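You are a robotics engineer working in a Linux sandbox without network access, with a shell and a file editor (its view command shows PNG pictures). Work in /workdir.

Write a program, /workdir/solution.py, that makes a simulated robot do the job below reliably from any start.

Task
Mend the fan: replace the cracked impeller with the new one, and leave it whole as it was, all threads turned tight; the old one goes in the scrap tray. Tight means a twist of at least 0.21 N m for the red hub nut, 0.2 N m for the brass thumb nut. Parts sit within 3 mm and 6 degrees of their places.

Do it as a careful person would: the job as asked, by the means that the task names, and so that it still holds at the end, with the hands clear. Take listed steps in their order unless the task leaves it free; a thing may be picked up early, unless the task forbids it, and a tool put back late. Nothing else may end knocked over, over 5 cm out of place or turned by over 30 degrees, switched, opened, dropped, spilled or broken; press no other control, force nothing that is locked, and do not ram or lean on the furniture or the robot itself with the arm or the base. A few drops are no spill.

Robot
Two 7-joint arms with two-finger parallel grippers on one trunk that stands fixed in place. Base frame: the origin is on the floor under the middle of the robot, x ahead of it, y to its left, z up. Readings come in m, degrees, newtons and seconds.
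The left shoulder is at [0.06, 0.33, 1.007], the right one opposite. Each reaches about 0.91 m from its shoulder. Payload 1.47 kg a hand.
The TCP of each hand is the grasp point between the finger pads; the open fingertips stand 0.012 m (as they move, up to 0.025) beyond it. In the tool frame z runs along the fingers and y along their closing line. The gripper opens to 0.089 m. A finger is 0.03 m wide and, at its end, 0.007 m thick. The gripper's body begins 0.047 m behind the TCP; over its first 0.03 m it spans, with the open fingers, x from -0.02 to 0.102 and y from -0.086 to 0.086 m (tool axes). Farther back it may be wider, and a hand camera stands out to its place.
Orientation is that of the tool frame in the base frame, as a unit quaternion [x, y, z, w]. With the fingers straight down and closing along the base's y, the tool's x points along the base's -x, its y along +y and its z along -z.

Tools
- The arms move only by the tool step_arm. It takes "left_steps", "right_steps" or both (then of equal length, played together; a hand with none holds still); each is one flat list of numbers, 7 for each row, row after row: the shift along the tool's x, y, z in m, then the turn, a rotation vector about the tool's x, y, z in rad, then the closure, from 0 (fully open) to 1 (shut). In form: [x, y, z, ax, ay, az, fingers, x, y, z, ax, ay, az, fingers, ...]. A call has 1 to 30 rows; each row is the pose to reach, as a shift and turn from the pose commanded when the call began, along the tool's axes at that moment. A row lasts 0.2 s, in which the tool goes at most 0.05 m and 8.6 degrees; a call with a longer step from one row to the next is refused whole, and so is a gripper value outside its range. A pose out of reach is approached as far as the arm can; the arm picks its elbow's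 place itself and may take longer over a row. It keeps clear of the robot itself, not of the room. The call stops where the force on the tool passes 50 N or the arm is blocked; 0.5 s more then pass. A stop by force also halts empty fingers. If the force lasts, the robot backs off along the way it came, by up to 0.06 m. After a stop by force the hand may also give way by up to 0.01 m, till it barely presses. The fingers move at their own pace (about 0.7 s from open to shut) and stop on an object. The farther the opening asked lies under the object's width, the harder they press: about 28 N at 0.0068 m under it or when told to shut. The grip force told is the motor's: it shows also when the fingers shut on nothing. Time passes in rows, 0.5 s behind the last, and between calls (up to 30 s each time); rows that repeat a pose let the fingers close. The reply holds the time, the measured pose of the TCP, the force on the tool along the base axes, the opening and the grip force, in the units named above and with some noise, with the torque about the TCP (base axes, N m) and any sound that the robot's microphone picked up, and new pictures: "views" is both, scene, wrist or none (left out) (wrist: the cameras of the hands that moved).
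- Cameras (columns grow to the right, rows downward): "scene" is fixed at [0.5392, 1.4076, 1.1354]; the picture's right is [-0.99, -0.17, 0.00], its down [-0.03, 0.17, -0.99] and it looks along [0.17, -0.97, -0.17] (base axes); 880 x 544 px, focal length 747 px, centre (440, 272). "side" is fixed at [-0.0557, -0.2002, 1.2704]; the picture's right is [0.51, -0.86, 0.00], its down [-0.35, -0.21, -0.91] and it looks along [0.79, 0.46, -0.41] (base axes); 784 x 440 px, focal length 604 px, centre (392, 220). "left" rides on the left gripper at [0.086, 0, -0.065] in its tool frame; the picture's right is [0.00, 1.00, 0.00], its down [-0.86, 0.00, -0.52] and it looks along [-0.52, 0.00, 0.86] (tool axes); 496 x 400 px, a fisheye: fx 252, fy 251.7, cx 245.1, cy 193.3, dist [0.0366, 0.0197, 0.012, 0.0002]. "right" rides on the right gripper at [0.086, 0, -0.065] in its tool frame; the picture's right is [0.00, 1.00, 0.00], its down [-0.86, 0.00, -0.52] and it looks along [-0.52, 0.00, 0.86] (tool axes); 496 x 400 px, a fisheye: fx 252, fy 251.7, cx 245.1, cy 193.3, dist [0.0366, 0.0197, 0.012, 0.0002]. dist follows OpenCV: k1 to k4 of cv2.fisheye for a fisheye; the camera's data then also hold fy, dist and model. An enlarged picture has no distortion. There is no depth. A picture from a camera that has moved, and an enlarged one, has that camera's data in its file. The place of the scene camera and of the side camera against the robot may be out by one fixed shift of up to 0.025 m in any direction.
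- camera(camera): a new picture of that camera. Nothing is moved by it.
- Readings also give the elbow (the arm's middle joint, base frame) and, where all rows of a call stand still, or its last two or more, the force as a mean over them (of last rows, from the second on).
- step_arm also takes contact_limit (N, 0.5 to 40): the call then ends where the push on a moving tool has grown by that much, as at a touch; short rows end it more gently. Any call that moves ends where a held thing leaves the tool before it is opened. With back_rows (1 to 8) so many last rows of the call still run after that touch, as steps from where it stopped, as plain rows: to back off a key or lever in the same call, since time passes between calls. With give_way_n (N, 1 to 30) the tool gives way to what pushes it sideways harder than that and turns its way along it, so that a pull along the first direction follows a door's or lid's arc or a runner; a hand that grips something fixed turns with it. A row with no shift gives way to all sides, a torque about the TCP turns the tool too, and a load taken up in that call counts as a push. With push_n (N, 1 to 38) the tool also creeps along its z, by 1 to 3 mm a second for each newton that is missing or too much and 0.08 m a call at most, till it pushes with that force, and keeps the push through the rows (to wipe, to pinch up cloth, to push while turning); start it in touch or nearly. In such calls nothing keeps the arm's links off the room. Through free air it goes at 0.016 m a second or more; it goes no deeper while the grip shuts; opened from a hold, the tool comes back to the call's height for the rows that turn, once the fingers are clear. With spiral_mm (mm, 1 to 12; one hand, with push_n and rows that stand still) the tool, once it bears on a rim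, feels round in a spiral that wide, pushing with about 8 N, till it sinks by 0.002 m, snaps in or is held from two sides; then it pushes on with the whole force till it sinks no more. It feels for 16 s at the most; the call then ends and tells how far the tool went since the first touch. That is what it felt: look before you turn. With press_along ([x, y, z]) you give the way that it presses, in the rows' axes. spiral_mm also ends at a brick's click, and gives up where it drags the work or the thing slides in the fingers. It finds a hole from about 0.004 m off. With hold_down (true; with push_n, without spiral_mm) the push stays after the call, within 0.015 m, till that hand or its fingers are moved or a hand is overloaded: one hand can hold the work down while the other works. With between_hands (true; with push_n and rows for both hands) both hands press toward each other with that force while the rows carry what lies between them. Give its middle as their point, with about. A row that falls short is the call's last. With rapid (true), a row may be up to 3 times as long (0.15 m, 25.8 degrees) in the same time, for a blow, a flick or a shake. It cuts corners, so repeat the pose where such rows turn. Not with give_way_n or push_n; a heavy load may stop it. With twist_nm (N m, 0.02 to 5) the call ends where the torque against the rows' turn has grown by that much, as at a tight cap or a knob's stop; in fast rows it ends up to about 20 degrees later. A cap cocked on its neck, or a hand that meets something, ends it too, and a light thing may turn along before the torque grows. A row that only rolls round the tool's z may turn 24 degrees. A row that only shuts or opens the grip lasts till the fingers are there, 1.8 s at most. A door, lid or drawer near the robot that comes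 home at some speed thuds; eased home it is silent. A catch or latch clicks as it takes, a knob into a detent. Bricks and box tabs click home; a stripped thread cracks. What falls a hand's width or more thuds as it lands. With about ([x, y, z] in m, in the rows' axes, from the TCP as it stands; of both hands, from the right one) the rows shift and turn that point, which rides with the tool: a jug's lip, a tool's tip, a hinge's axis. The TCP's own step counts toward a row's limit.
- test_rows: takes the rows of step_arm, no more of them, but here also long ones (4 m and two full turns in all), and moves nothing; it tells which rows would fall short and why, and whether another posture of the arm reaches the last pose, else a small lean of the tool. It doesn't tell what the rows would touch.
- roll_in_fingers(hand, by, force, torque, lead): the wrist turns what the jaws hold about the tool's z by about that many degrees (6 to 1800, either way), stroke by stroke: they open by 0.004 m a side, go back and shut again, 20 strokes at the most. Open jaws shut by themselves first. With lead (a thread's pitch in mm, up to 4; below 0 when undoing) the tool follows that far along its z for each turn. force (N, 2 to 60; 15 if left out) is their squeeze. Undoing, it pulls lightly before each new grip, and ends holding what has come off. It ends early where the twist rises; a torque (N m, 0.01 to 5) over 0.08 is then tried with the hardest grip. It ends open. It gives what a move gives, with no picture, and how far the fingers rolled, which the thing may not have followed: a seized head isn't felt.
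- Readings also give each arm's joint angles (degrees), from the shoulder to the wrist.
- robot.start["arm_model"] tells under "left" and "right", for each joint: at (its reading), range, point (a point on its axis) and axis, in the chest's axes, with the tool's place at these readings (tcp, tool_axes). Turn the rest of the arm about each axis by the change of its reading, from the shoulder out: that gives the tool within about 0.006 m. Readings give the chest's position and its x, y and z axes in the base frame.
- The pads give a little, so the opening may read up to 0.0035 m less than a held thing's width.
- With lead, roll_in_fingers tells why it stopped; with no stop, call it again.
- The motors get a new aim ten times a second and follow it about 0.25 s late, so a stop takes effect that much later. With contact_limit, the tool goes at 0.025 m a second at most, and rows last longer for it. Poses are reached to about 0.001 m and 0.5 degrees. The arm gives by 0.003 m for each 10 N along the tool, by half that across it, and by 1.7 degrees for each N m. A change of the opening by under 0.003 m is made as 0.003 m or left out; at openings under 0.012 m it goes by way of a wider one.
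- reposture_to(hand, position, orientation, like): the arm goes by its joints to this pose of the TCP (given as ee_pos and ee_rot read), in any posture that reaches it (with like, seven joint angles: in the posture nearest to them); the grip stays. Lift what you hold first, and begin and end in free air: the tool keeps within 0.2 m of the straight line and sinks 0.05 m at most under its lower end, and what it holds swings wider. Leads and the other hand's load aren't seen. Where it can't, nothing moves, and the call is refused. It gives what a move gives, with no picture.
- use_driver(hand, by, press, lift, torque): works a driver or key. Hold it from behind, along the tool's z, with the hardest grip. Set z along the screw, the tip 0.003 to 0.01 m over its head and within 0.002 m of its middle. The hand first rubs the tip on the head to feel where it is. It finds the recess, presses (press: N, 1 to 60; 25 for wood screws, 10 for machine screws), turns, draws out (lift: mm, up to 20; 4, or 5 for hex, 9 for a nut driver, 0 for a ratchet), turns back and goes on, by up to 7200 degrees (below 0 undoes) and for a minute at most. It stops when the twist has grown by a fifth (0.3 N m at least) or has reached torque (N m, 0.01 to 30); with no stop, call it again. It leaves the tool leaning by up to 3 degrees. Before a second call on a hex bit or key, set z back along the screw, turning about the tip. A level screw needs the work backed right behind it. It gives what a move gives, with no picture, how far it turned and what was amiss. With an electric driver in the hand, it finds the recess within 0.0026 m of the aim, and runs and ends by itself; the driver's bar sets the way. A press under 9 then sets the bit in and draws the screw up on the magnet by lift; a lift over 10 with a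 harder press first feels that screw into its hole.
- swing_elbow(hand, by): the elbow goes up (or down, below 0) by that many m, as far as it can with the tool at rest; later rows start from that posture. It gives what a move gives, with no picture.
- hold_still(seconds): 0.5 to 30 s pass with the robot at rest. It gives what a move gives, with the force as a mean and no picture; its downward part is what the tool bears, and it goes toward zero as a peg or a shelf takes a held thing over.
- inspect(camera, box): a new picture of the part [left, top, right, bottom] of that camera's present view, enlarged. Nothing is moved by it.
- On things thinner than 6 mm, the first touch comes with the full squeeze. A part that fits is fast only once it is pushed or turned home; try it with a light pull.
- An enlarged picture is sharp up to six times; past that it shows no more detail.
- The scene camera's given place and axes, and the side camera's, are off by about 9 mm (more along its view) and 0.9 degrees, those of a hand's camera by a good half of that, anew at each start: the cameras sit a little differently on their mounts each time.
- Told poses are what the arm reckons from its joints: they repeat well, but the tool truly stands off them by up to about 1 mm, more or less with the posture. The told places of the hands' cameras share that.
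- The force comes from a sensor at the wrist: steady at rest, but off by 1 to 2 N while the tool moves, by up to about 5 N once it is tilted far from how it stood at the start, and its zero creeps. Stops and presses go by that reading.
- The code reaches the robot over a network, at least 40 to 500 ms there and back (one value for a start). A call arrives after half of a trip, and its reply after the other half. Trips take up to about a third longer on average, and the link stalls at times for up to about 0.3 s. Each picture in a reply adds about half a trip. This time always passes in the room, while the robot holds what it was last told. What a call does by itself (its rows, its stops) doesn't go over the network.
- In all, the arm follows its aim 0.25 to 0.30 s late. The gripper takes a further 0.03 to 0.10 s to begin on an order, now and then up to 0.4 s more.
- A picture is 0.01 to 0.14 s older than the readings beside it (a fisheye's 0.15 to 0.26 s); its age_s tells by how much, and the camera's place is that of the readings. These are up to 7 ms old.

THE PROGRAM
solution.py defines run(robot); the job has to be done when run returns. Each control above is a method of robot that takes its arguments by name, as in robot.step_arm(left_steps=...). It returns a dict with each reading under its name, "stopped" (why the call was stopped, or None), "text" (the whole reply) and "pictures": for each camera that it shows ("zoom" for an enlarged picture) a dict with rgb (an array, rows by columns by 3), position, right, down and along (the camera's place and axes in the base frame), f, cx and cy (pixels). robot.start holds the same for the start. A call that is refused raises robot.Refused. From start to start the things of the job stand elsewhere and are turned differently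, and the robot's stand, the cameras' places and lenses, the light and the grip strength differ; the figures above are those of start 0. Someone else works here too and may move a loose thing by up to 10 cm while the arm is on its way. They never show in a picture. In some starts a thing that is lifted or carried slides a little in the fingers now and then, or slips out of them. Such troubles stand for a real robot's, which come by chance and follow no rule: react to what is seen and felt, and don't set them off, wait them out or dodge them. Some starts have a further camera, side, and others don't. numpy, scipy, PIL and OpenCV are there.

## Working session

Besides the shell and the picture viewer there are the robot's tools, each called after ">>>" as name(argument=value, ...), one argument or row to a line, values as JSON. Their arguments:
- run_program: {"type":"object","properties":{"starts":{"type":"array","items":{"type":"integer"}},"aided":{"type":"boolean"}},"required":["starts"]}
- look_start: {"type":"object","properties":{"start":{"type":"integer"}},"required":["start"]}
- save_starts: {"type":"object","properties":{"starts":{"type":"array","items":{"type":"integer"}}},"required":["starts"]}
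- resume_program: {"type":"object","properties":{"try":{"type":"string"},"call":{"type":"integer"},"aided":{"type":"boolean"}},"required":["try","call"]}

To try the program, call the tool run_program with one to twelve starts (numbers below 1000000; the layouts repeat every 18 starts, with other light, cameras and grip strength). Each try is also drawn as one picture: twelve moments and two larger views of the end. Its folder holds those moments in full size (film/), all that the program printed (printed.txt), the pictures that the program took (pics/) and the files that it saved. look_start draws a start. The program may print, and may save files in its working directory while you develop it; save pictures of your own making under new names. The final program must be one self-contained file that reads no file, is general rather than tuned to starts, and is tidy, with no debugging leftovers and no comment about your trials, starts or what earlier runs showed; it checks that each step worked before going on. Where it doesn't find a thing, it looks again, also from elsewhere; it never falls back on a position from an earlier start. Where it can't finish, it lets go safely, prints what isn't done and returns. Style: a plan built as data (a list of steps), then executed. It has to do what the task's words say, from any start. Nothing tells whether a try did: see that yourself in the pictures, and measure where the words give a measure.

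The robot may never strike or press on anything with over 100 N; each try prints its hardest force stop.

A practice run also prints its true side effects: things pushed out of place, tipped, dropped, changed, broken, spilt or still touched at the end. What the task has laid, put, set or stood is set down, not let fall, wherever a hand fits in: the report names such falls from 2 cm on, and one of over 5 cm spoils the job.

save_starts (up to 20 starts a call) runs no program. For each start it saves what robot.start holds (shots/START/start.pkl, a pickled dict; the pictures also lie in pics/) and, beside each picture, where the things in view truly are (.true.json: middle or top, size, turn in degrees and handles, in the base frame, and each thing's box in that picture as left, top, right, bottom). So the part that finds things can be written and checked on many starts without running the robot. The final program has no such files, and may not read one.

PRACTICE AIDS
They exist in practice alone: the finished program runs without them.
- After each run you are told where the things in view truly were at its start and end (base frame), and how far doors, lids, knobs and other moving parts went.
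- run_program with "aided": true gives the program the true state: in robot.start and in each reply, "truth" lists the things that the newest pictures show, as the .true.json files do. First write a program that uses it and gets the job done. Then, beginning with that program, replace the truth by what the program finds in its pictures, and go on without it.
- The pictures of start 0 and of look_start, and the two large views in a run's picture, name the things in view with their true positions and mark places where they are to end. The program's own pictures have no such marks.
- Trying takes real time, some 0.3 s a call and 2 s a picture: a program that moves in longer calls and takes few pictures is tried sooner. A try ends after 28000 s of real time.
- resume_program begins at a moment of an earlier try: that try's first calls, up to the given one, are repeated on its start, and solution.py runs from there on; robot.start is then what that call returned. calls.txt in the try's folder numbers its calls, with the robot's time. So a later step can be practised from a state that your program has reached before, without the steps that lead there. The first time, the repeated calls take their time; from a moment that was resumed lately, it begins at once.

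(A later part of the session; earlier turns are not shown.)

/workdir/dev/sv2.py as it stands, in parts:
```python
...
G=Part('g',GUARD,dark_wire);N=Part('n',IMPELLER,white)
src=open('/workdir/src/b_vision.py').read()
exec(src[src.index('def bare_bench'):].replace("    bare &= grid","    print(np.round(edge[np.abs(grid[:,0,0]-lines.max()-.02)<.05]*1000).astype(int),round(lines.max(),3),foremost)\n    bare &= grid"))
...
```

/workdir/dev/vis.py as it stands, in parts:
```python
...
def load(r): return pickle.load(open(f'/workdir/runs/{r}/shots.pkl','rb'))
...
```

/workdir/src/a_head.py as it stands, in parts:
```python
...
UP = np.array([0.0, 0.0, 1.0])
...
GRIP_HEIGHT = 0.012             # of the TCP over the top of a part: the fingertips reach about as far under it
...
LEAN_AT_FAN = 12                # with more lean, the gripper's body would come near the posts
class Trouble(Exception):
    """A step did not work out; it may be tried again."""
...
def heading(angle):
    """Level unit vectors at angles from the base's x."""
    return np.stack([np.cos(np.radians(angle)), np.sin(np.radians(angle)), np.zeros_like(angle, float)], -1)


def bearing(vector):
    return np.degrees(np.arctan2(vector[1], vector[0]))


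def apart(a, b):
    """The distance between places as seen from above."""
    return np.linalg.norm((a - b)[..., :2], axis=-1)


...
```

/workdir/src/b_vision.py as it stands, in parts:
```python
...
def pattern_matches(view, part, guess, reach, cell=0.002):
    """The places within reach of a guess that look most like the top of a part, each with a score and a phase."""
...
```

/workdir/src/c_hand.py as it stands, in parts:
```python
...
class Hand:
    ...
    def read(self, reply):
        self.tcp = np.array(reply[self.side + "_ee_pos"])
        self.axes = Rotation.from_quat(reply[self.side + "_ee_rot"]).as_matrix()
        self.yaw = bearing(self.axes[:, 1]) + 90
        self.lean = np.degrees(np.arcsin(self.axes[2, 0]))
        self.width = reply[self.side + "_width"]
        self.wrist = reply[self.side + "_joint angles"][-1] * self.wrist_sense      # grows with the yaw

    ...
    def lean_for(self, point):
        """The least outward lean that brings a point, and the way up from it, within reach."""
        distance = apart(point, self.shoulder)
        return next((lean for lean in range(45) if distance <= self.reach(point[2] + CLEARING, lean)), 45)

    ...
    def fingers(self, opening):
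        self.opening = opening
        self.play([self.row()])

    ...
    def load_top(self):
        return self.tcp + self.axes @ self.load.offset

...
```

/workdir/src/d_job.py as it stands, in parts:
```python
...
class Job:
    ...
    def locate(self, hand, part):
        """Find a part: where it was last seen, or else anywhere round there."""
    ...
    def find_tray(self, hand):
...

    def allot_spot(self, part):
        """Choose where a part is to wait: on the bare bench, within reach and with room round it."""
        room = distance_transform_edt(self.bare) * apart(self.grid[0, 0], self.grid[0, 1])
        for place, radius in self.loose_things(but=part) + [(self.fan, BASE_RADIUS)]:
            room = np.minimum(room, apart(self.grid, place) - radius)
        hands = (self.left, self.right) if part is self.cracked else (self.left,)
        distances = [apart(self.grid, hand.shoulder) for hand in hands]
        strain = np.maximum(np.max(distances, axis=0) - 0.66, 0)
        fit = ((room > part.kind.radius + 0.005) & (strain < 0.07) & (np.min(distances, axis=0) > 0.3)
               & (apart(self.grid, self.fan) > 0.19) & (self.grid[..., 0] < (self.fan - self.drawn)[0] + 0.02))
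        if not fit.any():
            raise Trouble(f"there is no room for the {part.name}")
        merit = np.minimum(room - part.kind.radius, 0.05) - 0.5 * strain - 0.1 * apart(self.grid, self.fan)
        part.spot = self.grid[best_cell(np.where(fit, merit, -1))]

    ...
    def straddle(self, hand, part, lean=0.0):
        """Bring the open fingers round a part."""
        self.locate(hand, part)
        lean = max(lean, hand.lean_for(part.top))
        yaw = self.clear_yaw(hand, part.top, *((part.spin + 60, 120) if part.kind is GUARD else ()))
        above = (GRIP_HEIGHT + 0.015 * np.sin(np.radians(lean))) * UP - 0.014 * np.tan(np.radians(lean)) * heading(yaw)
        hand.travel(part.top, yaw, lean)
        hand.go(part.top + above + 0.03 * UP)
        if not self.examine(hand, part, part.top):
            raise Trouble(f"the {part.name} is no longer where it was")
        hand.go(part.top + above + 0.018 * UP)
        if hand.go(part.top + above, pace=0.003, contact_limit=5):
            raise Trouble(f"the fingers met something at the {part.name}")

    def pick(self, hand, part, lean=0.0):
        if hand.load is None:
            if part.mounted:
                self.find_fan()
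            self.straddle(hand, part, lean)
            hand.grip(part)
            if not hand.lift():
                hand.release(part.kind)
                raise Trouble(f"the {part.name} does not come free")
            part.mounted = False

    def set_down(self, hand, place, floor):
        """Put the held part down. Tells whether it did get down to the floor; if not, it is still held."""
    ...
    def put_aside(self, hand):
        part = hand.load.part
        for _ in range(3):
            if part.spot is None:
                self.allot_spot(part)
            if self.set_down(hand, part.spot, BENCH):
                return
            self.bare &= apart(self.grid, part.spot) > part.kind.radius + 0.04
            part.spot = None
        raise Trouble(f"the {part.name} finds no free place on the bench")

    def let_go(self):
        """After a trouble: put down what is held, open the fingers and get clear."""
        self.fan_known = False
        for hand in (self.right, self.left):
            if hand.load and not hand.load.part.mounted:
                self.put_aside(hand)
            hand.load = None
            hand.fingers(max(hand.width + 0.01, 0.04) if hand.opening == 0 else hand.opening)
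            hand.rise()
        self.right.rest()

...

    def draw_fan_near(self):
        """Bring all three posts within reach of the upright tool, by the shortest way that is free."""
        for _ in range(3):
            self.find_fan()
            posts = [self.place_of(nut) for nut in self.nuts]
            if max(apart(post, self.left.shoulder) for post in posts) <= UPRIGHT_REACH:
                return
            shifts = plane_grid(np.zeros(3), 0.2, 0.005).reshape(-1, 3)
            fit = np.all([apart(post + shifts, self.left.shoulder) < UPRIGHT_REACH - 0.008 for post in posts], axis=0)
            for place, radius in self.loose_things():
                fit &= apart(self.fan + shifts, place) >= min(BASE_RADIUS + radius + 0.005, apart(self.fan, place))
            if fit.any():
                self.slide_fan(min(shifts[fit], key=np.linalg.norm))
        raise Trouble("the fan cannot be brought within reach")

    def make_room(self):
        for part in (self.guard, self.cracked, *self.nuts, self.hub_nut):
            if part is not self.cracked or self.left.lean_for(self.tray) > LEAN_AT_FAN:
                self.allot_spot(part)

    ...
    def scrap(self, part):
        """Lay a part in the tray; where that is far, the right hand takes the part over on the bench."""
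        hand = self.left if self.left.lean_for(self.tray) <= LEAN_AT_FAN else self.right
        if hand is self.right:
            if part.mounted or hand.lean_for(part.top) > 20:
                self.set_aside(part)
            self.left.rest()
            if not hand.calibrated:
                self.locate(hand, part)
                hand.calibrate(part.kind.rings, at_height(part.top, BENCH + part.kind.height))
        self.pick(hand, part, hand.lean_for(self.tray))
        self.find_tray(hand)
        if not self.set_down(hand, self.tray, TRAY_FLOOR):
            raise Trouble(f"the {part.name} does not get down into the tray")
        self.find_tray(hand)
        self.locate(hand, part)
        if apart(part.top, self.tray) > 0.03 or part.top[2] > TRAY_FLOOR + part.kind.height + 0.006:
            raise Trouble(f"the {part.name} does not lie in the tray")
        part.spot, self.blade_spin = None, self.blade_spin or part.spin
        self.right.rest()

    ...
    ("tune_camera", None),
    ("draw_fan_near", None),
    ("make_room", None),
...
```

View /workdir/dev/view.png

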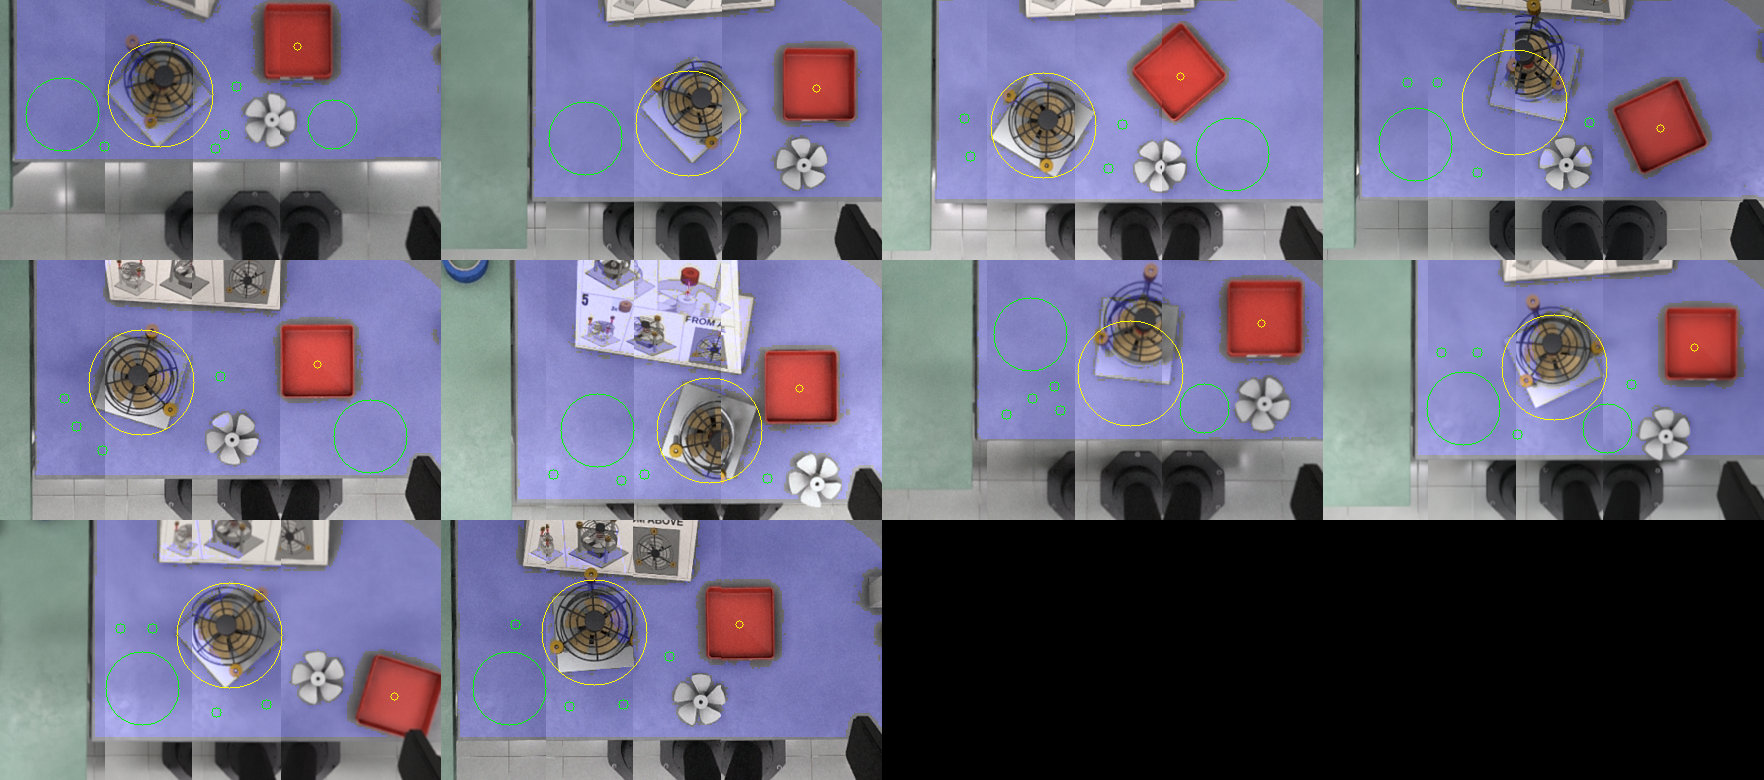

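```bash
cd /workdir && cat > dev/ed.py <<'EOF'
def sub(f,a,b):
    f='/workdir/src/'+{'a':'a_head.py','b':'b_vision.py','c':'c_hand.py','d':'d_job.py'}[f]
    s=open(f).read(); assert s.count(a)==1,(f,a,s.count(a)); open(f,'w').write(s.replace(a,b))
EOF
cd dev && python3 - <<'EOF'
from ed import sub
sub('d','''        hands = (self.left, self.right) if part is self.cracked else (self.left,)
        distances = [apart(self.grid, hand.shoulder) for hand in hands]
        strain = np.maximum(np.max(distances, axis=0) - 0.66, 0)
        fit = ((room > part.kind.radius + 0.005) & (strain < 0.07) & (np.min(distances, axis=0) > 0.3)
               & (apart(self.grid, self.fan) > 0.19) & (self.grid[..., 0] < (self.fan - self.drawn)[0] + 0.02))
''','''        taker = self.scrapping_hand() if part is self.cracked else self.left
        giving, taking = apart(self.grid, self.left.shoulder), apart(self.grid, taker.shoulder)
        strain = np.maximum(np.maximum(giving, taking) - 0.66, 0)
        fit = ((room > part.kind.radius + 0.005) & (giving < 0.73) & (taking < 0.77) & (np.minimum(giving, taking) > 0.3)
               & (apart(self.grid, self.fan) > 0.19) & (self.grid[..., 0] < (self.fan - self.drawn)[0] + 0.02))
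''')
sub('d','''    def allot_spot(self, part):''','''    def scrapping_hand(self):
        return self.left if self.left.lean_for(self.tray) <= LEAN_AT_FAN else self.right

    def allot_spot(self, part):''')
sub('d','''        for part in (self.guard, self.cracked, *self.nuts, self.hub_nut):
            if part is not self.cracked or self.left.lean_for(self.tray) > LEAN_AT_FAN:
''','''        for part in (self.cracked, self.guard, *self.nuts, self.hub_nut):
            if part is not self.cracked or self.scrapping_hand() is self.right:
''')
sub('d','''        hand = self.left if self.left.lean_for(self.tray) <= LEAN_AT_FAN else self.right
''','''        hand = self.scrapping_hand()
''')
sub('d','''        part.spot, self.blade_spin = None, self.blade_spin or part.spin
''','''        part.spot = None
''')
sub('d','''                raise Trouble(f"the {part.name} does not come free")
''','''                raise Trouble(f"the {part.name} does not come free")
            if part is self.cracked and part.mounted:
                self.blade_spin = part.spin
''')
sub('d','''        above = (GRIP_HEIGHT + 0.015 * np.sin(np.radians(lean))) * UP - 0.014 * np.tan(np.radians(lean)) * heading(yaw)
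''','''        above = GRIP_HEIGHT * UP + 0.015 * np.sin(np.radians(lean)) * (UP - heading(yaw))
''')
sub('d','''            hand.fingers(max(hand.width + 0.01, 0.04) if hand.opening == 0 else hand.opening)
''','''            hand.fingers(max(hand.opening, hand.width + 0.01))
''')
sub('d','''    def draw_fan_near(self):''','''    def look_closer(self):
        self.locate(self.left, self.new)
        self.find_tray(self.left)

    def draw_fan_near(self):''')
sub('d','''    ("draw_fan_near", None),''','''    ("look_closer", None),
    ("draw_fan_near", None),''')
EOF
cat > dbg.py <<'EOF'

# ---- development logging
import traceback as _tb, pickle as _pk
np.set_printoptions(precision=4, suppress=True, linewidth=220)
_S = dict(t=0.0, n=0, truth=None, pic=0)
def _log(*a):
    with open("log.txt", "a") as f: print("%4d %6.1f" % (_S["n"], _S["t"]), *a, file=f)
class _Spy:
    def __init__(s, r): s._r = r; s.start = r.start; s.Refused = r.Refused
    def __getattr__(s, name):
        def call(**kw):
            try: r = getattr(s._r, name)(**kw)
            except s._r.Refused as e:
                _log("REFUSED", name, e); raise
            _S["n"] += 1; _S["t"] = r.get("time", _S["t"])
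            if r.get("truth"): _S["truth"] = r["truth"]
            if name == "step_arm":
                h = "left" if "left_steps" in kw else "right"
                R = Rotation.from_quat(r[h + "_ee_rot"]).as_matrix()
                extra = [l[:160] for l in r["text"].split("\n") if not l.startswith(("left_", "right_", "chest", "time", "left joints", "right joints", "stopped in"))]
                _log("   ", h[0], len(kw[h + "_steps"]) // 7, np.array(r[h + "_ee_pos"]), "yaw %.1f lean %.1f" % (bearing(R[:, 1]) + 90, np.degrees(np.arcsin(R[2, 0]))), "J7", r[h + "_joint angles"][-1],
                     "w", r[h + "_width"], "F", r[h + "_force"], "Tz", r[h + "_wrist_torque"][2], {k: v for k, v in kw.items() if k not in ("views", h + "_steps", "press_along")} or "", (r["stopped"] or "")[:75], extra or "")
            return r
        return call
def _near(p):
    T = [t for t in _S["truth"] or [] if "centre" in t and t["name"] != "fan motor"]
    if not T or p is None: return ""
    t = min(T, key=lambda t: np.linalg.norm(np.r_[t["centre"][:2], t["foot_top_z"][1]] - p))
    return "| %s %s top %s yaw %s tilt %s" % (t["name"], t["centre"][:2], t["foot_top_z"][1], t["yaw"], t["tilt"])
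def _wrap(cls, name, say):
    f = getattr(cls, name)
    def g(self, *a, **k):
        r = f(self, *a, **k); _log(name, *say(self, r, *a)); return r
    setattr(cls, name, g)
_wrap(Job, "examine", lambda s, r, h, p, g, *a: (p.name, r, "guess", g, "->", p.top, "spin %.1f" % p.spin, _near(p.top)))
_wrap(Job, "sight_mark", lambda s, r, m, p, *a: (m, p, "->", r))
_wrap(Job, "settle_fan", lambda s, r, *a: (s.fan, s.spin))
_wrap(Job, "find_tray", lambda s, r, *a: (s.tray, _near(s.tray)))
_wrap(Job, "allot_spot", lambda s, r, p: (p.name, p.spot))
_wrap(Hand, "calibrate", lambda s, r, *a: (s.correction * 1000,))
_wrap(Hand, "check_load", lambda s, r: (r, s.load.offset, "lean %.1f spin %.1f" % (s.load.lean, s.load.spin), s.load_top(), _near(s.load_top())))
_wrap(Hand, "lower", lambda s, r, *a: ("%.4f" % r,))
_wrap(Hand, "feel_in", lambda s, r, *a: ("%.4f" % r,))
for _n in ("search_rings", "fit_rings", "fit_guard", "match_tray"):
    def _mk(f, n):
        def g(*a, **k):
            r = f(*a, **k); _log("      ", n, "%.2f" % r[0], r[1]); return r
        return g
    globals()[_n] = _mk(globals()[_n], _n)
_carry, _run, _init = carry_out, run, Trouble.__init__
def _tinit(s, *a): _init(s, *a); _log("TROUBLE", *a)
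Trouble.__init__ = _tinit
def carry_out(job, step, troubles):
    _log("STEP", step)
    with open("states.pkl", "ab") as f:
        _pk.dump((_S["n"], step, {k: v for k, v in vars(job).items() if k in ("fan", "tray", "grid", "bare", "spin", "blade_spin", "fan_known", "drawn")},
                  {p.name: (p.mounted, p.top, p.spin, p.spot) for p in job.parts.values()}, [(h.correction, h.calibrated, h.gains, h.opening) for h in (job.left, job.right)]), f)
    return _carry(job, step, troubles)
def run(robot):
    try: _run(_Spy(robot))
    except Exception: print(_tb.format_exc()[-900:])
EOF
cat > /workdir/dev/build.sh <<'EOF'
#!/bin/bash
cd /workdir; python3 - "$@" <<'PY'
import glob,sys
s='\n\n\n'.join(open(f).read().strip('\n') for f in sorted(glob.glob('src/*.py')))+'\n'
for f in sys.argv[1:]: s+=open('dev/'+f).read()
open('solution.py','w').write(s);compile(s,'s','exec');print(len(s.split('\n')),'lines')
PY
EOF
chmod +x build.sh; python3 spots.py; ./build.sh dbg.py
```

```text
0 drawn [0. 0.] tray lean 26 18 new 0 [('fir', 0, -69), ('sec', 0, -30), ('thi', 0, 86), ('gua', 0, -1), ('hub', 0, -80), ('cra', 0, 0)] 0
2 drawn [-0.035  0.02 ] tray lean 33 0 new 0 [('fir', 0, 4), ('sec', 0, -28), ('thi', 0, 3), ('gua', 0, 0), ('hub', 0, -66), ('cra', 0, 40)] 1
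3 drawn [0. 0.] tray lean 10 1 new 0 [('fir', 0, -5), ('sec', 0, 1), ('thi', 0, 33), ('gua', 0, -2), ('hub', 0, -26)] 
4 drawn [-0.065  0.05 ] tray lean 0 0 new 0 [('fir', 0, 32), ('sec', 0, 62), ('thi', 0, -4), ('gua', 0, 3), ('hub', 0, -41)] 
6 drawn [0. 0.] tray lean 3 0 new 0 [('fir', 0, 7), ('sec', 0, 47), ('thi', 0, 42), ('gua', 0, 4), ('hub', 0, -31)] 
8 drawn [0. 0.] tray lean 8 0 new 0 [('fir', 0, 53), ('sec', 0, -43), ('thi', 0, 3), ('gua', 0, 2), ('hub', 0, -4)] 
12 drawn [-0.08  0.02] tray lean 45 0 new 11 [('fir', 0, 39), ('sec', 0, 0), ('thi', 0, 76), ('gua', 0, 0), ('hub', 0, 2), ('cra', 0, 12)] 0
13 drawn [-0.02   0.005] tray lean 31 0 new 0 [('fir', 0, -32), ('sec', 0, 75), ('thi', 0, 51), ('gua', 0, -2), ('hub', 0, 2), ('cra', 0, -1)] 0
14 drawn [0. 0.] tray lean 7 0 new 0 [('fir', 0, -74), ('sec', 0, -22), ('thi', 0, 51), ('gua', 0, -2), ('hub', 0, 2)] 
17 drawn [0. 0.] tray lean 0 0 new 0 [('fir', 0, -57), ('sec', 0, 32), ('thi', 0, 62), ('gua', 0, 4), ('hub', 0, 1)] 
1172 lines
```

>>> run_program(
  starts=[5,12],
  aided=true,
)

```text
start 5: the program ran to its end; ended at 26 s after 14 calls; force stops 0; side effects: none; picture: runs/014_start5/film.png
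truly, at the start (base frame, m): fan motor middle [0.515, 0.201, 0.806], turned -67.0 degrees; new impeller middle [0.369, -0.061, 0.754], turned 108.0 degrees; fan guard middle [0.524, 0.204, 0.866], turned -67.0 degrees; red hub nut middle [0.515, 0.201, 0.835], turned -67.0 degrees; brass thumb nut middle [0.593, 0.233, 0.867], turned -67.0 degrees; brass thumb nut middle [0.449, 0.252, 0.867], turned -67.0 degrees; brass thumb nut middle [0.505, 0.117, 0.867], turned -67.0 degrees; cracked impeller middle [0.515, 0.201, 0.814], turned -67.0 degrees; scrap top [0.586, -0.145, 0.744], turned -90.0 degrees; scrap tray middle [0.586, -0.145, 0.755], turned -90.0 degrees
truly, at the end (base frame, m): fan motor middle [0.515, 0.201, 0.806], turned -67.0 degrees; new impeller middle [0.369, -0.061, 0.754], turned 108.0 degrees; fan guard middle [0.524, 0.204, 0.866], turned -67.0 degrees; red hub nut middle [0.515, 0.201, 0.835], turned -67.0 degrees; brass thumb nut middle [0.593, 0.233, 0.867], turned -67.0 degrees; brass thumb nut middle [0.449, 0.252, 0.867], turned -67.0 degrees; brass thumb nut middle [0.505, 0.117, 0.867], turned -67.0 degrees; cracked impeller middle [0.515, 0.201, 0.814], turned -67.0 degrees; scrap top [0.586, -0.145, 0.744], turned -90.0 degrees; yellow lead middle [0.432, -0.54, 0.743]; leaflet middle [0.838, 0.055, 0.873], turned -100.0 degrees; yellow plug middle [0.56, -0.51, 0.748], turned -90.0 degrees; scrap tray middle [0.586, -0.145, 0.755], turned -90.0 degrees; yellow plug middle [0.56, -0.57, 0.748], turned -90.0 degrees
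 spread)
           ~~~~~~~~~~~~^^^^^^^^^^^^^^^^^^^^^^^^^^^^^^^^^^
  File "solution.py", line 1143, in g
    r = f(self, *a, **k); _log(name, *say(self, r, *a)); return r
                                      ~~~^^^^^^^^^^^^^
  File "solution.py", line 1145, in <lambda>
    _wrap(Job, "examine", lambda s, r, h, p, g, *a: (p.name, r, "guess", g, "->", p.top, "spin %.1f" % p.spin, _near(p.top)))
                                                                                                               ~~~~~^^^^^^^
  File "solution.py", line 1138, in _near
    t = min(T, key=lambda t: np.linalg.norm(np.r_[t["centre"][:2], t["foot_top_z"][1]] - p))
  File "solution.py", line 1138, in <lambda>
    t = min(T, key=lambda t: np.linalg.norm(np.r_[t["centre"][:2], t["foot_top_z"][1]] - p))
                                                                   ~^^^^^^^^^^^^^^
KeyError: 'foot_top_z'

start 12: the program ran to its end; ended at 652 s after 333 calls; force stops 0; side effects: none; picture: runs/014_start12/film.png
truly, at the start (base frame, m): fan motor middle [0.69, 0.063, 0.806], turned -97.0 degrees; new impeller middle [0.537, -0.244, 0.754], turned -43.0 degrees; fan guard middle [0.699, 0.062, 0.866], turned -97.0 degrees; red hub nut middle [0.69, 0.063, 0.835], turned -97.0 degrees; brass thumb nut middle [0.773, 0.053, 0.867], turned -97.0 degrees; brass thumb nut middle [0.657, 0.14, 0.867], turned -97.0 degrees; brass thumb nut middle [0.64, -0.004, 0.867], turned -97.0 degrees; cracked impeller middle [0.69, 0.064, 0.814], turned -97.0 degrees; scrap top [0.736, -0.245, 0.744], turned -90.0 degrees; scrap tray middle [0.736, -0.245, 0.755], turned -90.0 degrees
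truly, at the end (base frame, m): fan motor middle [0.605, 0.103, 0.806], turned -92.0 degrees; new impeller middle [0.537, -0.244, 0.754], turned -43.0 degrees; fan guard middle [0.705, 0.346, 0.75], turned -30.0 degrees; red hub nut middle [0.49, 0.254, 0.747], turned -54.0 degrees; brass thumb nut middle [0.53, 0.284, 0.747], turned -103.0 degrees; brass thumb nut middle [0.545, 0.359, 0.747], turned -142.0 degrees; brass thumb nut middle [0.495, 0.33, 0.747], turned -128.0 degrees; cracked impeller middle [0.738, -0.242, 0.758], turned -105.0 degrees; scrap top [0.736, -0.245, 0.744], turned -90.0 degrees; scrap tray middle [0.736, -0.245, 0.755], turned -90.0 degrees; yellow lead middle [0.582, -0.64, 0.743]; yellow plug middle [0.71, -0.61, 0.748], turned -90.0 degrees
scrap cracked impeller: the cracked impeller is no longer where it was
nd, part, part.top):
           ~~~~~~~~~~~~^^^^^^^^^^^^^^^^^^^^^^
  File "solution.py", line 1143, in g
    r = f(self, *a, **k); _log(name, *say(self, r, *a)); return r
                                      ~~~^^^^^^^^^^^^^
  File "solution.py", line 1145, in <lambda>
    _wrap(Job, "examine", lambda s, r, h, p, g, *a: (p.name, r, "guess", g, "->", p.top, "spin %.1f" % p.spin, _near(p.top)))
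                                                                                                               ~~~~~^^^^^^^
  File "solution.py", line 1138, in _near
    t = min(T, key=lambda t: np.linalg.norm(np.r_[t["centre"][:2], t["foot_top_z"][1]] - p))
  File "solution.py", line 1138, in <lambda>
    t = min(T, key=lambda t: np.linalg.norm(np.r_[t["centre"][:2], t["foot_top_z"][1]] - p))
                                                                   ~^^^^^^^^^^^^^^
KeyError: 'foot_top_z'
```

```bash
cd /workdir && sed -i 's/if "centre" in t and t\["name"\] != "fan motor"/if "centre" in t and "foot_top_z" in t and t["name"] != "fan motor"/' dev/dbg.py && head -n 118 runs/014_start12/log.txt | cut -c1-200 | grep -v match_tray
```

```text
   2    0.0 STEP ('survey', None)
   3    6.7     r 27 [ 0.3617 -0.4505  1.1178] yaw -16.2 lean 0.2 J7 9.7 w 0.0887 F [0.2, 0.3, 0.0] Tz 0.01   
   4    7.9     r 2 [ 0.3599 -0.4599  1.1196] yaw -23.4 lean -0.2 J7 14.9 w 0.0887 F [-0.1, 0.0, 0.1] Tz 0.0   
   5   13.8     l 26 [0.5007 0.5497 1.1193] yaw -0.1 lean 25.1 J7 -28.6 w 0.0887 F [0.6, -0.4, -0.6] Tz 0.04   
   7   16.3     l 7 [0.5001 0.3298 1.1204] yaw -0.1 lean 25.1 J7 3.4 w 0.0887 F [0.4, -0.4, -0.6] Tz 0.04   
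   9   18.9     l 7 [0.5004 0.1095 1.1203] yaw -0.2 lean 25.1 J7 32.9 w 0.0887 F [0.7, -0.3, -0.7] Tz 0.04   
  11   21.3     l 7 [ 0.5016 -0.1095  1.1193] yaw 0.2 lean 24.7 J7 61.4 w 0.0887 F [0.6, -0.3, -0.3] Tz 0.03   
  12   21.3 STEP ('tune_camera', None)
  13   27.7     l 9 [0.6604 0.0827 0.9804] yaw -22.3 lean 1.3 J7 8.3 w 0.05 F [0.1, -0.1, -0.3] Tz 0.01   
  14   27.7        fit_guard 0.74 [0.6961 0.0617 0.8822]
  14   27.7 examine guard True guess [0.698  0.0669 0.876 ] -> [0.6961 0.0617 0.8822] spin -6.7 | fan guard [0.699, 0.062] top 0.876 yaw -97.0 tilt 0
  14   27.7 settle_fan [0.6961 0.0617 0.74  ] -6.721729329890721
  15   29.8     l 4 [0.6054 0.1571 0.9404] yaw -17.5 lean -0.1 J7 7.5 w 0.05 F [0.0, 0.1, -0.2] Tz 0.01   
  16   29.8        search_rings 0.82 [0.6622 0.1394 0.878 ]
  17   29.8        search_rings 0.77 [0.6623 0.1396 0.88  ]
  17   29.8        fit_rings 0.81 [0.6622 0.1392 0.881 ]
  18   32.0     l 3 [0.6531 0.2052 0.9402] yaw -17.6 lean -0.4 J7 1.8 w 0.05 F [0.1, -0.1, -0.3] Tz 0.01   
  19   32.0        search_rings 0.94 [0.6624 0.1389 0.881 ]
  20   32.0        search_rings 0.95 [0.6624 0.1392 0.881 ]
  20   32.0        fit_rings 0.99 [0.6626 0.1393 0.8817]
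  21   34.6     l 5 [0.6159 0.0901 0.9401] yaw -17.9 lean 0.3 J7 13.6 w 0.05 F [0.2, 0.3, -0.1] Tz 0.01   
  22   34.6        search_rings 0.95 [0.6629 0.139  0.881 ]
  23   34.6        search_rings 0.95 [0.6629 0.1387 0.881 ]
  23   34.6        fit_rings 1.00 [0.6626 0.139  0.8807]
  24   39.9     l 18 [0.6624 0.1392 0.9397] yaw 102.8 lean 0.0 J7 122.2 w 0.05 F [0.2, 0.1, -0.1] Tz 0.01   
  25   39.9        search_rings 0.65 [0.6564 0.1471 0.881 ]
  26   39.9        search_rings 0.69 [0.6566 0.1469 0.881 ]
  26   39.9        fit_rings 0.92 [0.6565 0.1471 0.8814]
  27   45.2     l 18 [0.6631 0.1393 0.9051] yaw -17.7 lean 0.1 J7 9.2 w 0.05 F [0.4, 0.1, -0.3] Tz 0.01   
  28   45.2        search_rings 0.93 [0.6624 0.1397 0.881 ]
  29   45.2        search_rings 0.93 [0.6621 0.1397 0.881 ]
  29   45.2        fit_rings 0.96 [0.6623 0.1396 0.8812]
  30   50.4     l 17 [0.663  0.1382 0.9402] yaw 222.5 lean -0.1 J7 -103.9 w 0.05 F [-0.1, 0.0, -0.1] Tz 0.01   
  31   50.4        search_rings 0.83 [0.6527 0.1379 0.881 ]
  32   50.4        search_rings 0.85 [0.6527 0.1379 0.881 ]
  32   50.4        fit_rings 0.85 [0.6527 0.1379 0.8808]
  33   55.5     l 17 [0.6631 0.1389 1.0209] yaw -17.8 lean -0.1 J7 6.8 w 0.05 F [0.2, 0.0, -0.2] Tz -0.01   
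  34   55.5        search_rings 0.99 [0.6617 0.139  0.879 ]
  35   55.5        search_rings 0.99 [0.6614 0.139  0.879 ]
  35   55.5        fit_rings 0.83 [0.6627 0.1388 0.8821]
  35   55.5 calibrate [-5.6915  0.0282  6.1208  0.4337 -3.4567 -5.1224]
  35   55.5 STEP ('look_closer', None)
  36   59.6     l 12 [ 0.5302 -0.2329  0.938 ] yaw -50.1 lean 10.8 J7 9.5 w 0.0461 F [0.7, -0.1, -0.5] Tz 0.0   
  37   59.6        search_rings 0.93 [ 0.5384 -0.2438  0.768 ]
  38   59.6        search_rings 0.92 [ 0.5387 -0.2438  0.768 ]
  38   59.6        fit_rings 0.88 [ 0.5389 -0.244   0.7689]
  39   59.6 examine new impeller True guess [ 0.542  -0.2471  0.768 ] -> [ 0.5387 -0.2438  0.768 ] spin -35.7 | new impeller [0.537, -0.244] top 0.768 yaw -43.0 tilt 0
  40   62.5     l 6 [ 0.634  -0.1554  1.0602] yaw -40.2 lean 25.0 J7 10.3 w 0.0461 F [0.9, -0.2, -0.9] Tz -0.01   
  41   62.5 find_tray [ 0.74   -0.2431  0.77  ] | scrap tray [0.736, -0.245] top 0.77 yaw -90.0 tilt 0
  41   62.5 STEP ('draw_fan_near', None)
  42   65.7     l 8 [0.6598 0.0766 0.9797] yaw -23.1 lean 1.9 J7 8.4 w 0.05 F [0.2, -0.1, -0.4] Tz 0.01   
  43   65.7 examine guard False guess [0.6961 0.0617 0.8822] -> [0.6961 0.0617 0.8822] spin -6.7 | fan guard [0.699, 0.062] top 0.876 yaw -97.0 tilt 0
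  44   67.8     l 5 [0.6126 0.0972 1.0603] yaw -22.8 lean 25.2 J7 3.6 w 0.05 F [1.0, -0.2, -0.8] Tz 0.0   
  46   70.0     l 5 [0.6549 0.0804 0.9796] yaw -22.8 lean 0.0 J7 8.7 w 0.05 F [0.2, -0.1, 0.0] Tz 0.0   
  47   70.0        fit_guard 0.72 [0.6909 0.0643 0.8761]
  47   70.0 examine guard True guess [0.6921 0.0657 0.876 ] -> [0.6909 0.0643 0.8761] spin -6.6 | fan guard [0.699, 0.062] top 0.876 yaw -97.0 tilt 0
  47   70.0 settle_fan [0.6909 0.0643 0.74  ] -6.581511003265909
  48   71.7     l 2 [0.6543 0.0797 0.9797] yaw -22.7 lean 0.1 J7 8.8 w 0.05 F [0.3, 0.1, -0.3] Tz 0.02   
  49   71.7        fit_guard 0.72 [0.691  0.0643 0.8761]
  49   71.7 examine guard True guess [0.6909 0.0643 0.8761] -> [0.691  0.0643 0.8761] spin -6.6 | fan guard [0.699, 0.062] top 0.876 yaw -97.0 tilt 0
  50   74.3     l 7 [0.6906 0.0642 0.9405] yaw -66.7 lean -0.1 J7 -35.0 w 0.05 F [0.2, 0.2, -0.4] Tz 0.0   
  51   75.6     l 2 [0.6914 0.0649 0.9174] yaw -66.6 lean -0.1 J7 -33.0 w 0.05 F [0.1, -0.1, 0.0] Tz 0.01   
  52   75.6        fit_guard 0.52 [0.6908 0.064  0.8761]
  52   75.6 examine guard True guess [0.691  0.0643 0.8761] -> [0.6908 0.064  0.8761] spin -6.6 | fan guard [0.699, 0.062] top 0.876 yaw -97.0 tilt 0
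  53   77.1     l 2 [0.6908 0.064  0.9065] yaw -66.6 lean 0.1 J7 -32.5 w 0.05 F [0.0, 0.0, 0.0] Tz 0.02   
  54   79.4     l 8 [0.691  0.0635 0.8877] yaw -66.6 lean -0.3 J7 -32.5 w 0.05 F [0.2, 0.0, -0.2] Tz 0.01 {'contact_limit': 5}  
  55   80.5     l 1 [0.6909 0.0634 0.8879] yaw -66.6 lean -0.3 J7 -32.5 w 0.0372 F [-0.3, 0.7, 0.3] Tz -0.2   
  56   84.7     l 17 [0.6101 0.1018 0.8879] yaw -66.7 lean 0.8 J7 -29.7 w 0.0372 F [12.1, -6.2, -0.2] Tz 0.06   
  57   85.8     l 2 [0.6054 0.1043 0.8879] yaw -66.2 lean -0.7 J7 -29.0 w 0.0372 F [8.5, -2.9, 0.0] Tz 0.13   
  58   87.4     l 1 [0.6055 0.1043 0.888 ] yaw -66.2 lean -0.7 J7 -29.0 w 0.0476 F [0.2, 0.0, -0.3] Tz 0.01   
  59   88.8     l 3 [0.6022 0.1051 0.94  ] yaw -66.3 lean -1.2 J7 -31.1 w 0.0503 F [0.4, 0.0, -0.4] Tz 0.01   
  60   89.9     l 2 [0.606  0.1044 0.9404] yaw -66.2 lean -0.8 J7 -30.9 w 0.0503 F [0.1, 0.0, 0.1] Tz 0.01   
  61   92.1     l 7 [0.5675 0.1201 0.9796] yaw -22.5 lean 0.1 J7 7.4 w 0.0503 F [0.2, 0.0, 0.0] Tz 0.0   
  62   92.1        fit_guard 0.71 [0.6062 0.1037 0.8759]
  62   92.1 examine guard True guess [0.6052 0.105  0.8761] -> [0.6062 0.1037 0.8759] spin -2.1 | fan guard [0.614, 0.103] top 0.876 yaw -92.0 tilt 0
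  62   92.1 settle_fan [0.6062 0.1037 0.74  ] -2.0687419159028124
  62   92.1 STEP ('make_room', None)
  62   92.1 allot_spot cracked impeller [ 0.535 -0.1    0.74 ]
  62   92.1 allot_spot guard [0.7  0.34 0.74]
  62   92.1 allot_spot first thumb nut [0.53  0.285 0.74 ]
  62   92.1 allot_spot second thumb nut [0.545 0.36  0.74 ]
  62   92.1 allot_spot third thumb nut [0.495 0.33  0.74 ]
  62   92.1 allot_spot hub nut [0.49  0.255 0.74 ]
  62   92.1 STEP ('unscrew', 'first thumb nut')
  63   94.5     l 5 [0.6906 0.1005 0.9397] yaw -20.0 lean 0.3 J7 8.7 w 0.0376 F [0.2, 0.3, 0.0] Tz 0.01   
  64   94.5        search_rings 0.94 [0.6898 0.1009 0.875 ]
  65   94.5        search_rings 0.95 [0.6898 0.1012 0.875 ]
  65   94.5        fit_rings 1.00 [0.6897 0.1011 0.875 ]
  65   94.5 examine first thumb nut True guess [0.6901 0.1007 0.875 ] -> [0.6897 0.1011 0.875 ] spin 0.0 | brass thumb nut [0.689, 0.1] top 0.875 yaw -92.0 tilt 0
  66   96.6     l 3 [0.6895 0.101  0.9404] yaw -10.0 lean -0.2 J7 18.1 w 0.0376 F [0.1, 0.1, -0.2] Tz 0.01   
  67   97.8     l 2 [0.6899 0.1018 0.9167] yaw -10.0 lean -0.2 J7 18.5 w 0.0376 F [0.3, 0.1, -0.3] Tz 0.0   
  68   97.8        search_rings 0.94 [0.6897 0.1009 0.875 ]
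  68   97.8        fit_rings 0.95 [0.6896 0.1008 0.875 ]
  68   97.8 examine first thumb nut True guess [0.6897 0.1011 0.875 ] -> [0.6896 0.1008 0.875 ] spin 0.0 | brass thumb nut [0.689, 0.1] top 0.875 yaw -92.0 tilt 0
  69   99.3     l 2 [0.6893 0.1006 0.9055] yaw -10.0 lean -0.2 J7 18.8 w 0.0376 F [0.2, 0.0, -0.3] Tz 0.01   
  70  101.6     l 8 [0.69   0.1008 0.887 ] yaw -10.0 lean -0.2 J7 19.8 w 0.0376 F [0.4, 0.0, -0.4] Tz 0.01 {'contact_limit': 5}  
  71  105.0     l 9 [0.6898 0.1006 0.887 ] yaw 189.4 lean -0.2 J7 -132.7 w 0.0245 F [-0.7, 1.3, 0.4] Tz 0.01   
  72  108.1     l 12 [0.6897 0.1006 0.8879] yaw 111.1 lean -0.0 J7 133.7 w 0.024 F [0.1, 0.4, -0.2] Tz 0.03   
  73  112.5     l 14 [0.6899 0.101  0.886 ] yaw 196.7 lean -0.0 J7 -125.6 w 0.0245 F [0.2, -0.1, -0.2] Tz 0.0   
  74  116.5     l 12 [0.6897 0.1006 0.8869] yaw 118.5 lean 0.1 J7 140.2 w 0.0245 F [-0.3, 0.7, -0.2] Tz 0.05   
  75  121.6     l 14 [0.6894 0.1007 0.8883] yaw 197.2 lean -0.0 J7 -125.3 w 0.0248 F [-3.0, 2.4, 2.0] Tz -0.01   
  76  124.8     l 12 [0.6895 0.1008 0.8893] yaw 119.4 lean 0.4 J7 141.0 w 0.0248 F [-2.8, 1.6, 1.9] Tz -0.02   
  77  129.8     l 15 [0.6897 0.1007 0.8859] yaw 197.2 lean 0.1 J7 -125.3 w 0.0245 F [-1.3, 1.5, -0.1] Tz -0.01   
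  78  133.0     l 12 [0.6897 0.1009 0.8867] yaw 119.6 lean 0.2 J7 140.8 w 0.0245 F [-2.8, 2.7, 0.1] Tz -0.03   
  79  137.7     l 14 [0.6899 0.1007 0.887 ] yaw 197.6 lean -0.2 J7 -125.0 w 0.0248 F [-0.5, 2.3, 0.0] Tz -0.02   
  80  140.9     l 12 [0.6898 0.1007 0.8877] yaw 119.4 lean -0.1 J7 140.5 w 0.0248 F [0.4, 1.5, -0.4] Tz 0.03   
  81  145.2     l 14 [0.6899 0.1008 0.8872] yaw 197.9 lean 0.2 J7 -125.1 w 0.0248 F [-0.9, 2.2, 0.7] Tz -0.02   
  82  148.5     l 12 [0.6898 0.1006 0.8879] yaw 120.0 lean 0.1 J7 141.0 w 0.0248 F [0.6, 0.3, -0.5] Tz 0.03   
  83  153.0     l 15 [0.6899 0.1008 0.887 ] yaw 197.9 lean 0.2 J7 -125.4 w 0.024 F [-1.3, 1.4, 0.9] Tz -0.01   
  84  156.3     l 12 [0.6895 0.1006 0.8878] yaw 120.3 lean 0.1 J7 141.1 w 0.024 F [0.0, 0.6, -0.4] Tz -0.02   
  85  160.8     l 15 [0.6894 0.1007 0.8874] yaw 197.8 lean -0.0 J7 -125.3 w 0.0248 F [-1.0, 2.2, 0.0] Tz 0.0   
  86  164.0     l 12 [0.6893 0.1005 0.8881] yaw 120.2 lean 0.0 J7 140.9 w 0.0248 F [0.6, 0.5, -0.5] Tz 0.01   
  87  165.1     l 1 [0.6892 0.1004 0.8881] yaw 120.1 lean -0.0 J7 140.8 w 0.0348 F [0.4, 0.1, -0.3] Tz 0.01   
```

```bash
cd /workdir && cat > dev/lg.sh <<'EOF'
#!/bin/bash
# usage: lg.sh RUN from to [all]
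awk -v a=$2 -v b=$3 '$1>=a && $1<=b' /workdir/runs/$1/log.txt | if [ "$4" = all ]; then cat; elif [ "$4" = brief ]; then grep -Ev "^ *[0-9]+ +[0-9.]+     " ; else grep -Ev "search_rings|match_tray"; fi | sed -E 's/ +/ /g; s/\(left hand\)|\(right hand\)//; s/the force on the tool changed.*/TOUCH/; s/the torque grew.*/TWIST/; s/contact_limit/cl/' | cut -c1-${W:-190}
EOF
chmod +x dev/lg.sh; dev/lg.sh 014_start12 88 100; dev/lg.sh 014_start12 101 400 brief | grep -v "thumb nut True"
```

```text
 88 165.1 fit_rings 0.78 [0.6894 0.1001 0.881 ]
 88 165.1 examine first thumb nut True guess [0.6896 0.1008 0.881 ] -> [0.6894 0.1 0.881 ] spin 0.0 | brass thumb nut [0.689, 0.099] top 0.881 yaw -3.0 tilt 0
 89 166.7 l 2 [0.6903 0.0997 0.8926] yaw 120.2 lean 0.1 J7 141.0 w 0.0348 F [0.4, 0.0, -0.5] Tz 0.01 
 90 167.8 l 1 [0.6903 0.0997 0.8926] yaw 120.2 lean 0.1 J7 141.0 w 0.0248 F [0.5, 0.2, -0.5] Tz 0.01 
 91 169.8 l 6 [0.69 0.0994 0.8965] yaw 120.2 lean -0.0 J7 140.8 w 0.0248 F [0.6, 0.0, -1.0] Tz 0.01 {'cl': 4} 
 92 173.2 l 13 [0.6902 0.1001 0.9406] yaw 120.1 lean 0.2 J7 140.8 w 0.0248 F [0.2, 0.1, -1.0] Tz 0.0 {'cl': 6} 
 92 173.2 STEP ('set_aside', 'first thumb nut')
 93 176.9 l 15 [0.5303 0.2849 0.9405] yaw 19.8 lean -0.1 J7 26.0 w 0.0248 F [0.5, 0.0, -1.0] Tz 0.01 
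 94 176.9 fit_rings 0.69 [0.5315 0.2854 0.9294]
 94 176.9 check_load True [ 0.0014 -0. 0.0111] lean -0.3 spin -120.2 [0.5315 0.2854 0.9294] | brass thumb nut [0.531, 0.284] top 0.929 yaw -103.0 tilt 0
 95 179.1 l 5 [0.5292 0.2843 0.8056] yaw 19.8 lean -0.3 J7 28.0 w 0.0248 F [0.1, 0.2, -0.9] Tz 0.02 
 96 182.4 l 13 [0.5288 0.2846 0.7714] yaw 20.1 lean -0.4 J7 29.6 w 0.0248 F [0.2, 0.0, -1.0] Tz 0.02 {'cl': 3} 
 97 184.5 l 9 [0.5293 0.2845 0.7667] yaw 20.1 lean -0.4 J7 29.7 w 0.0248 F [0.0, 0.4, -0.3] Tz 0.02 {'cl': 3} stopped in row 7 : TOUCH
 97 184.5 lower 0.0006
 98 185.6 l 1 [0.5293 0.2846 0.7667] yaw 20.1 lean -0.4 J7 29.7 w 0.0348 F [0.4, 0.1, -0.7] Tz 0.02 
 99 187.6 l 6 [0.5284 0.2843 0.9401] yaw 20.1 lean -0.2 J7 25.8 w 0.0348 F [0.4, 0.3, -0.5] Tz 0.0 
 99 187.6 STEP ('unscrew', 'second thumb nut')
 100 190.3 l 6 [0.5677 0.179 0.9397] yaw -16.8 lean -0.2 J7 3.1 w 0.0381 F [0.5, 0.1, -0.5] Tz 0.01 
 129 270.5 STEP ('set_aside', 'second thumb nut')
 131 275.0 check_load True [0.0002 0. 0.0118] lean -0.5 spin -124.0 [0.545 0.3602 0.9283] | brass thumb nut [0.545, 0.359] top 0.928 yaw -142.0 tilt 0
 134 282.5 lower 0.0002
 136 285.7 STEP ('unscrew', 'third thumb nut')
 166 366.0 STEP ('set_aside', 'third thumb nut')
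 168 370.3 check_load True [-0.0006 -0. 0.0124] lean 0.0 spin -114.3 [0.4938 0.3297 0.9259] | brass thumb nut [0.494, 0.329] top 0.926 yaw -128.0 tilt 0
 171 378.5 lower -0.0001
 173 381.6 STEP ('set_aside', 'guard')
 175 383.8 examine guard True guess [0.6062 0.1037 0.8759] -> [0.6062 0.1039 0.8759] spin -2.1 | fan guard [0.614, 0.103] top 0.876 yaw -92.0 tilt 0
 178 387.5 examine guard True guess [0.6062 0.1039 0.8759] -> [0.6058 0.1039 0.876 ] spin -2.1 | fan guard [0.614, 0.103] top 0.876 yaw -92.0 tilt 0
 185 401.1 check_load True [ 0. -0.0001 0.0113] lean 0.1 spin 59.9 [0.6996 0.3407 0.927 ] | fan guard [0.704, 0.347] top 0.927 yaw -30.0 tilt 0
 188 408.7 lower 0.0002
 190 411.8 STEP ('unscrew', 'hub nut')
 193 414.3 examine hub nut True guess [0.6062 0.1037 0.843 ] -> [0.6054 0.1038 0.843 ] spin 0.0 | red hub nut [0.605, 0.103] top 0.843 yaw -92.0 tilt 0
 196 417.6 examine hub nut True guess [0.6054 0.1038 0.843 ] -> [0.6053 0.1041 0.843 ] spin 0.0 | red hub nut [0.605, 0.103] top 0.843 yaw -92.0 tilt 0
 216 482.2 examine hub nut True guess [0.6053 0.1041 0.85 ] -> [0.6052 0.1047 0.8511] spin 0.0 | red hub nut [0.605, 0.103] top 0.85 yaw -19.0 tilt 0
 220 490.2 STEP ('set_aside', 'hub nut')
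 223 493.4 check_load True [-0.0007 0.0001 0.0122] lean -0.4 spin -133.9 [0.4898 0.2544 0.9278] | red hub nut [0.49, 0.253] top 0.928 yaw -55.0 tilt 0
 226 500.8 lower 0.0004
 228 503.9 STEP ('scrap', 'cracked impeller')
 232 508.2 examine cracked impeller True guess [0.6062 0.1037 0.828 ] -> [0.6058 0.1041 0.828 ] spin -13.1 | cracked impeller [0.605, 0.103] top 0.828 yaw -92.0 tilt 0
 235 511.7 examine cracked impeller True guess [0.6058 0.1041 0.828 ] -> [0.6055 0.104 0.828 ] spin -13.1 | cracked impeller [0.605, 0.103] top 0.828 yaw -92.0 tilt 0
 243 525.1 check_load True [-0. -0. 0.012] lean -0.3 spin 6.9 [ 0.5358 -0.0999 0.9282] | cracked impeller [0.535, -0.101] top 0.928 yaw -112.0 tilt 0
 246 532.8 lower 0.0005
 254 544.1 examine cracked impeller True guess [ 0.5356 -0.1003 0.768 ] -> [ 0.5306 -0.1019 0.7629] spin -32.6 | cracked impeller [0.534, -0.101] top 0.768 yaw -113.0 tilt 0
 275 571.1 calibrate [ 2.5819 0.6466 -5.6634 4.5405 0.1671 6.6935]
 279 573.2 examine cracked impeller True guess [ 0.5306 -0.1019 0.7629] -> [ 0.5341 -0.101 0.7678] spin -33.1 | cracked impeller [0.534, -0.101] top 0.768 yaw -113.0 tilt 0
 282 577.7 examine cracked impeller False guess [ 0.5341 -0.101 0.7678] -> [ 0.5341 -0.101 0.7678] spin -33.1 | cracked impeller [0.574, -0.104] top 0.768 yaw -115.0 tilt 0
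 282 577.7 TROUBLE the cracked impeller is no longer where it was
 289 590.0 examine cracked impeller False guess [ 0.5341 -0.101 0.7678] -> [ 0.5341 -0.101 0.7678] spin -33.1 | cracked impeller [0.574, -0.104] top 0.768 yaw -115.0 tilt 0
 295 594.3 examine cracked impeller True guess [ 0.5741 -0.103 0.768 ] -> [ 0.5749 -0.1041 0.768 ] spin -35.2 | cracked impeller [0.574, -0.104] top 0.768 yaw -115.0 tilt 0
 298 598.9 examine cracked impeller True guess [ 0.5749 -0.1041 0.768 ] -> [ 0.5741 -0.1045 0.768 ] spin -35.2 | cracked impeller [0.574, -0.104] top 0.768 yaw -115.0 tilt 0
 306 613.7 find_tray [ 0.738 -0.2431 0.77 ] | scrap tray [0.736, -0.245] top 0.77 yaw -90.0 tilt 0
 308 616.2 check_load True [0.0003 0.0002 0.0127] lean -0.4 spin -35.6 [ 0.7385 -0.2424 0.9272] | cracked impeller [0.739, -0.242] top 0.928 yaw -105.0 tilt 0
 311 623.8 lower 0.0003
 315 628.6 find_tray [ 0.738 -0.2431 0.77 ] | cracked impeller [0.738, -0.242] top 0.772 yaw -105.0 tilt 0
 319 631.1 examine cracked impeller True guess [ 0.7384 -0.2429 0.772 ] -> [ 0.7384 -0.2429 0.772 ] spin -25.6 | cracked impeller [0.738, -0.242] top 0.772 yaw -105.0 tilt 0
 320 635.5 STEP ('put_on', 'new impeller')
 323 639.6 examine collar True guess [0.6062 0.1037 0.8 ] -> [0.6059 0.104 0.8 ] spin 0.0 | red hub nut [0.49, 0.254] top 0.755 yaw -54.0 tilt 0
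 326 642.8 settle_fan [0.6059 0.104 0.74 ] -1.999999999999993
 330 647.3 examine new impeller True guess [ 0.5387 -0.2438 0.768 ] -> [ 0.5391 -0.2437 0.768 ] spin -35.9 | new impeller [0.537, -0.244] top 0.768 yaw -43.0 tilt 0
```

```bash
cd /workdir/dev && python3 - <<'EOF'
from ed import sub
sub('d','''                matches = pattern_matches(view, part, guess, reach, 0.001)
                if not matches:
                    return False
                guess = matches[0][1]
''','''                matches = [match for rise in (-0.006, 0.0, 0.006)
                           for match in pattern_matches(view, part, guess + rise * UP, reach, 0.001)]
                if not matches:
                    return False
                guess = max(matches, key=lambda match: match[0])[1]
''')
EOF
./build.sh dbg.py
```

```text
1173 lines
```

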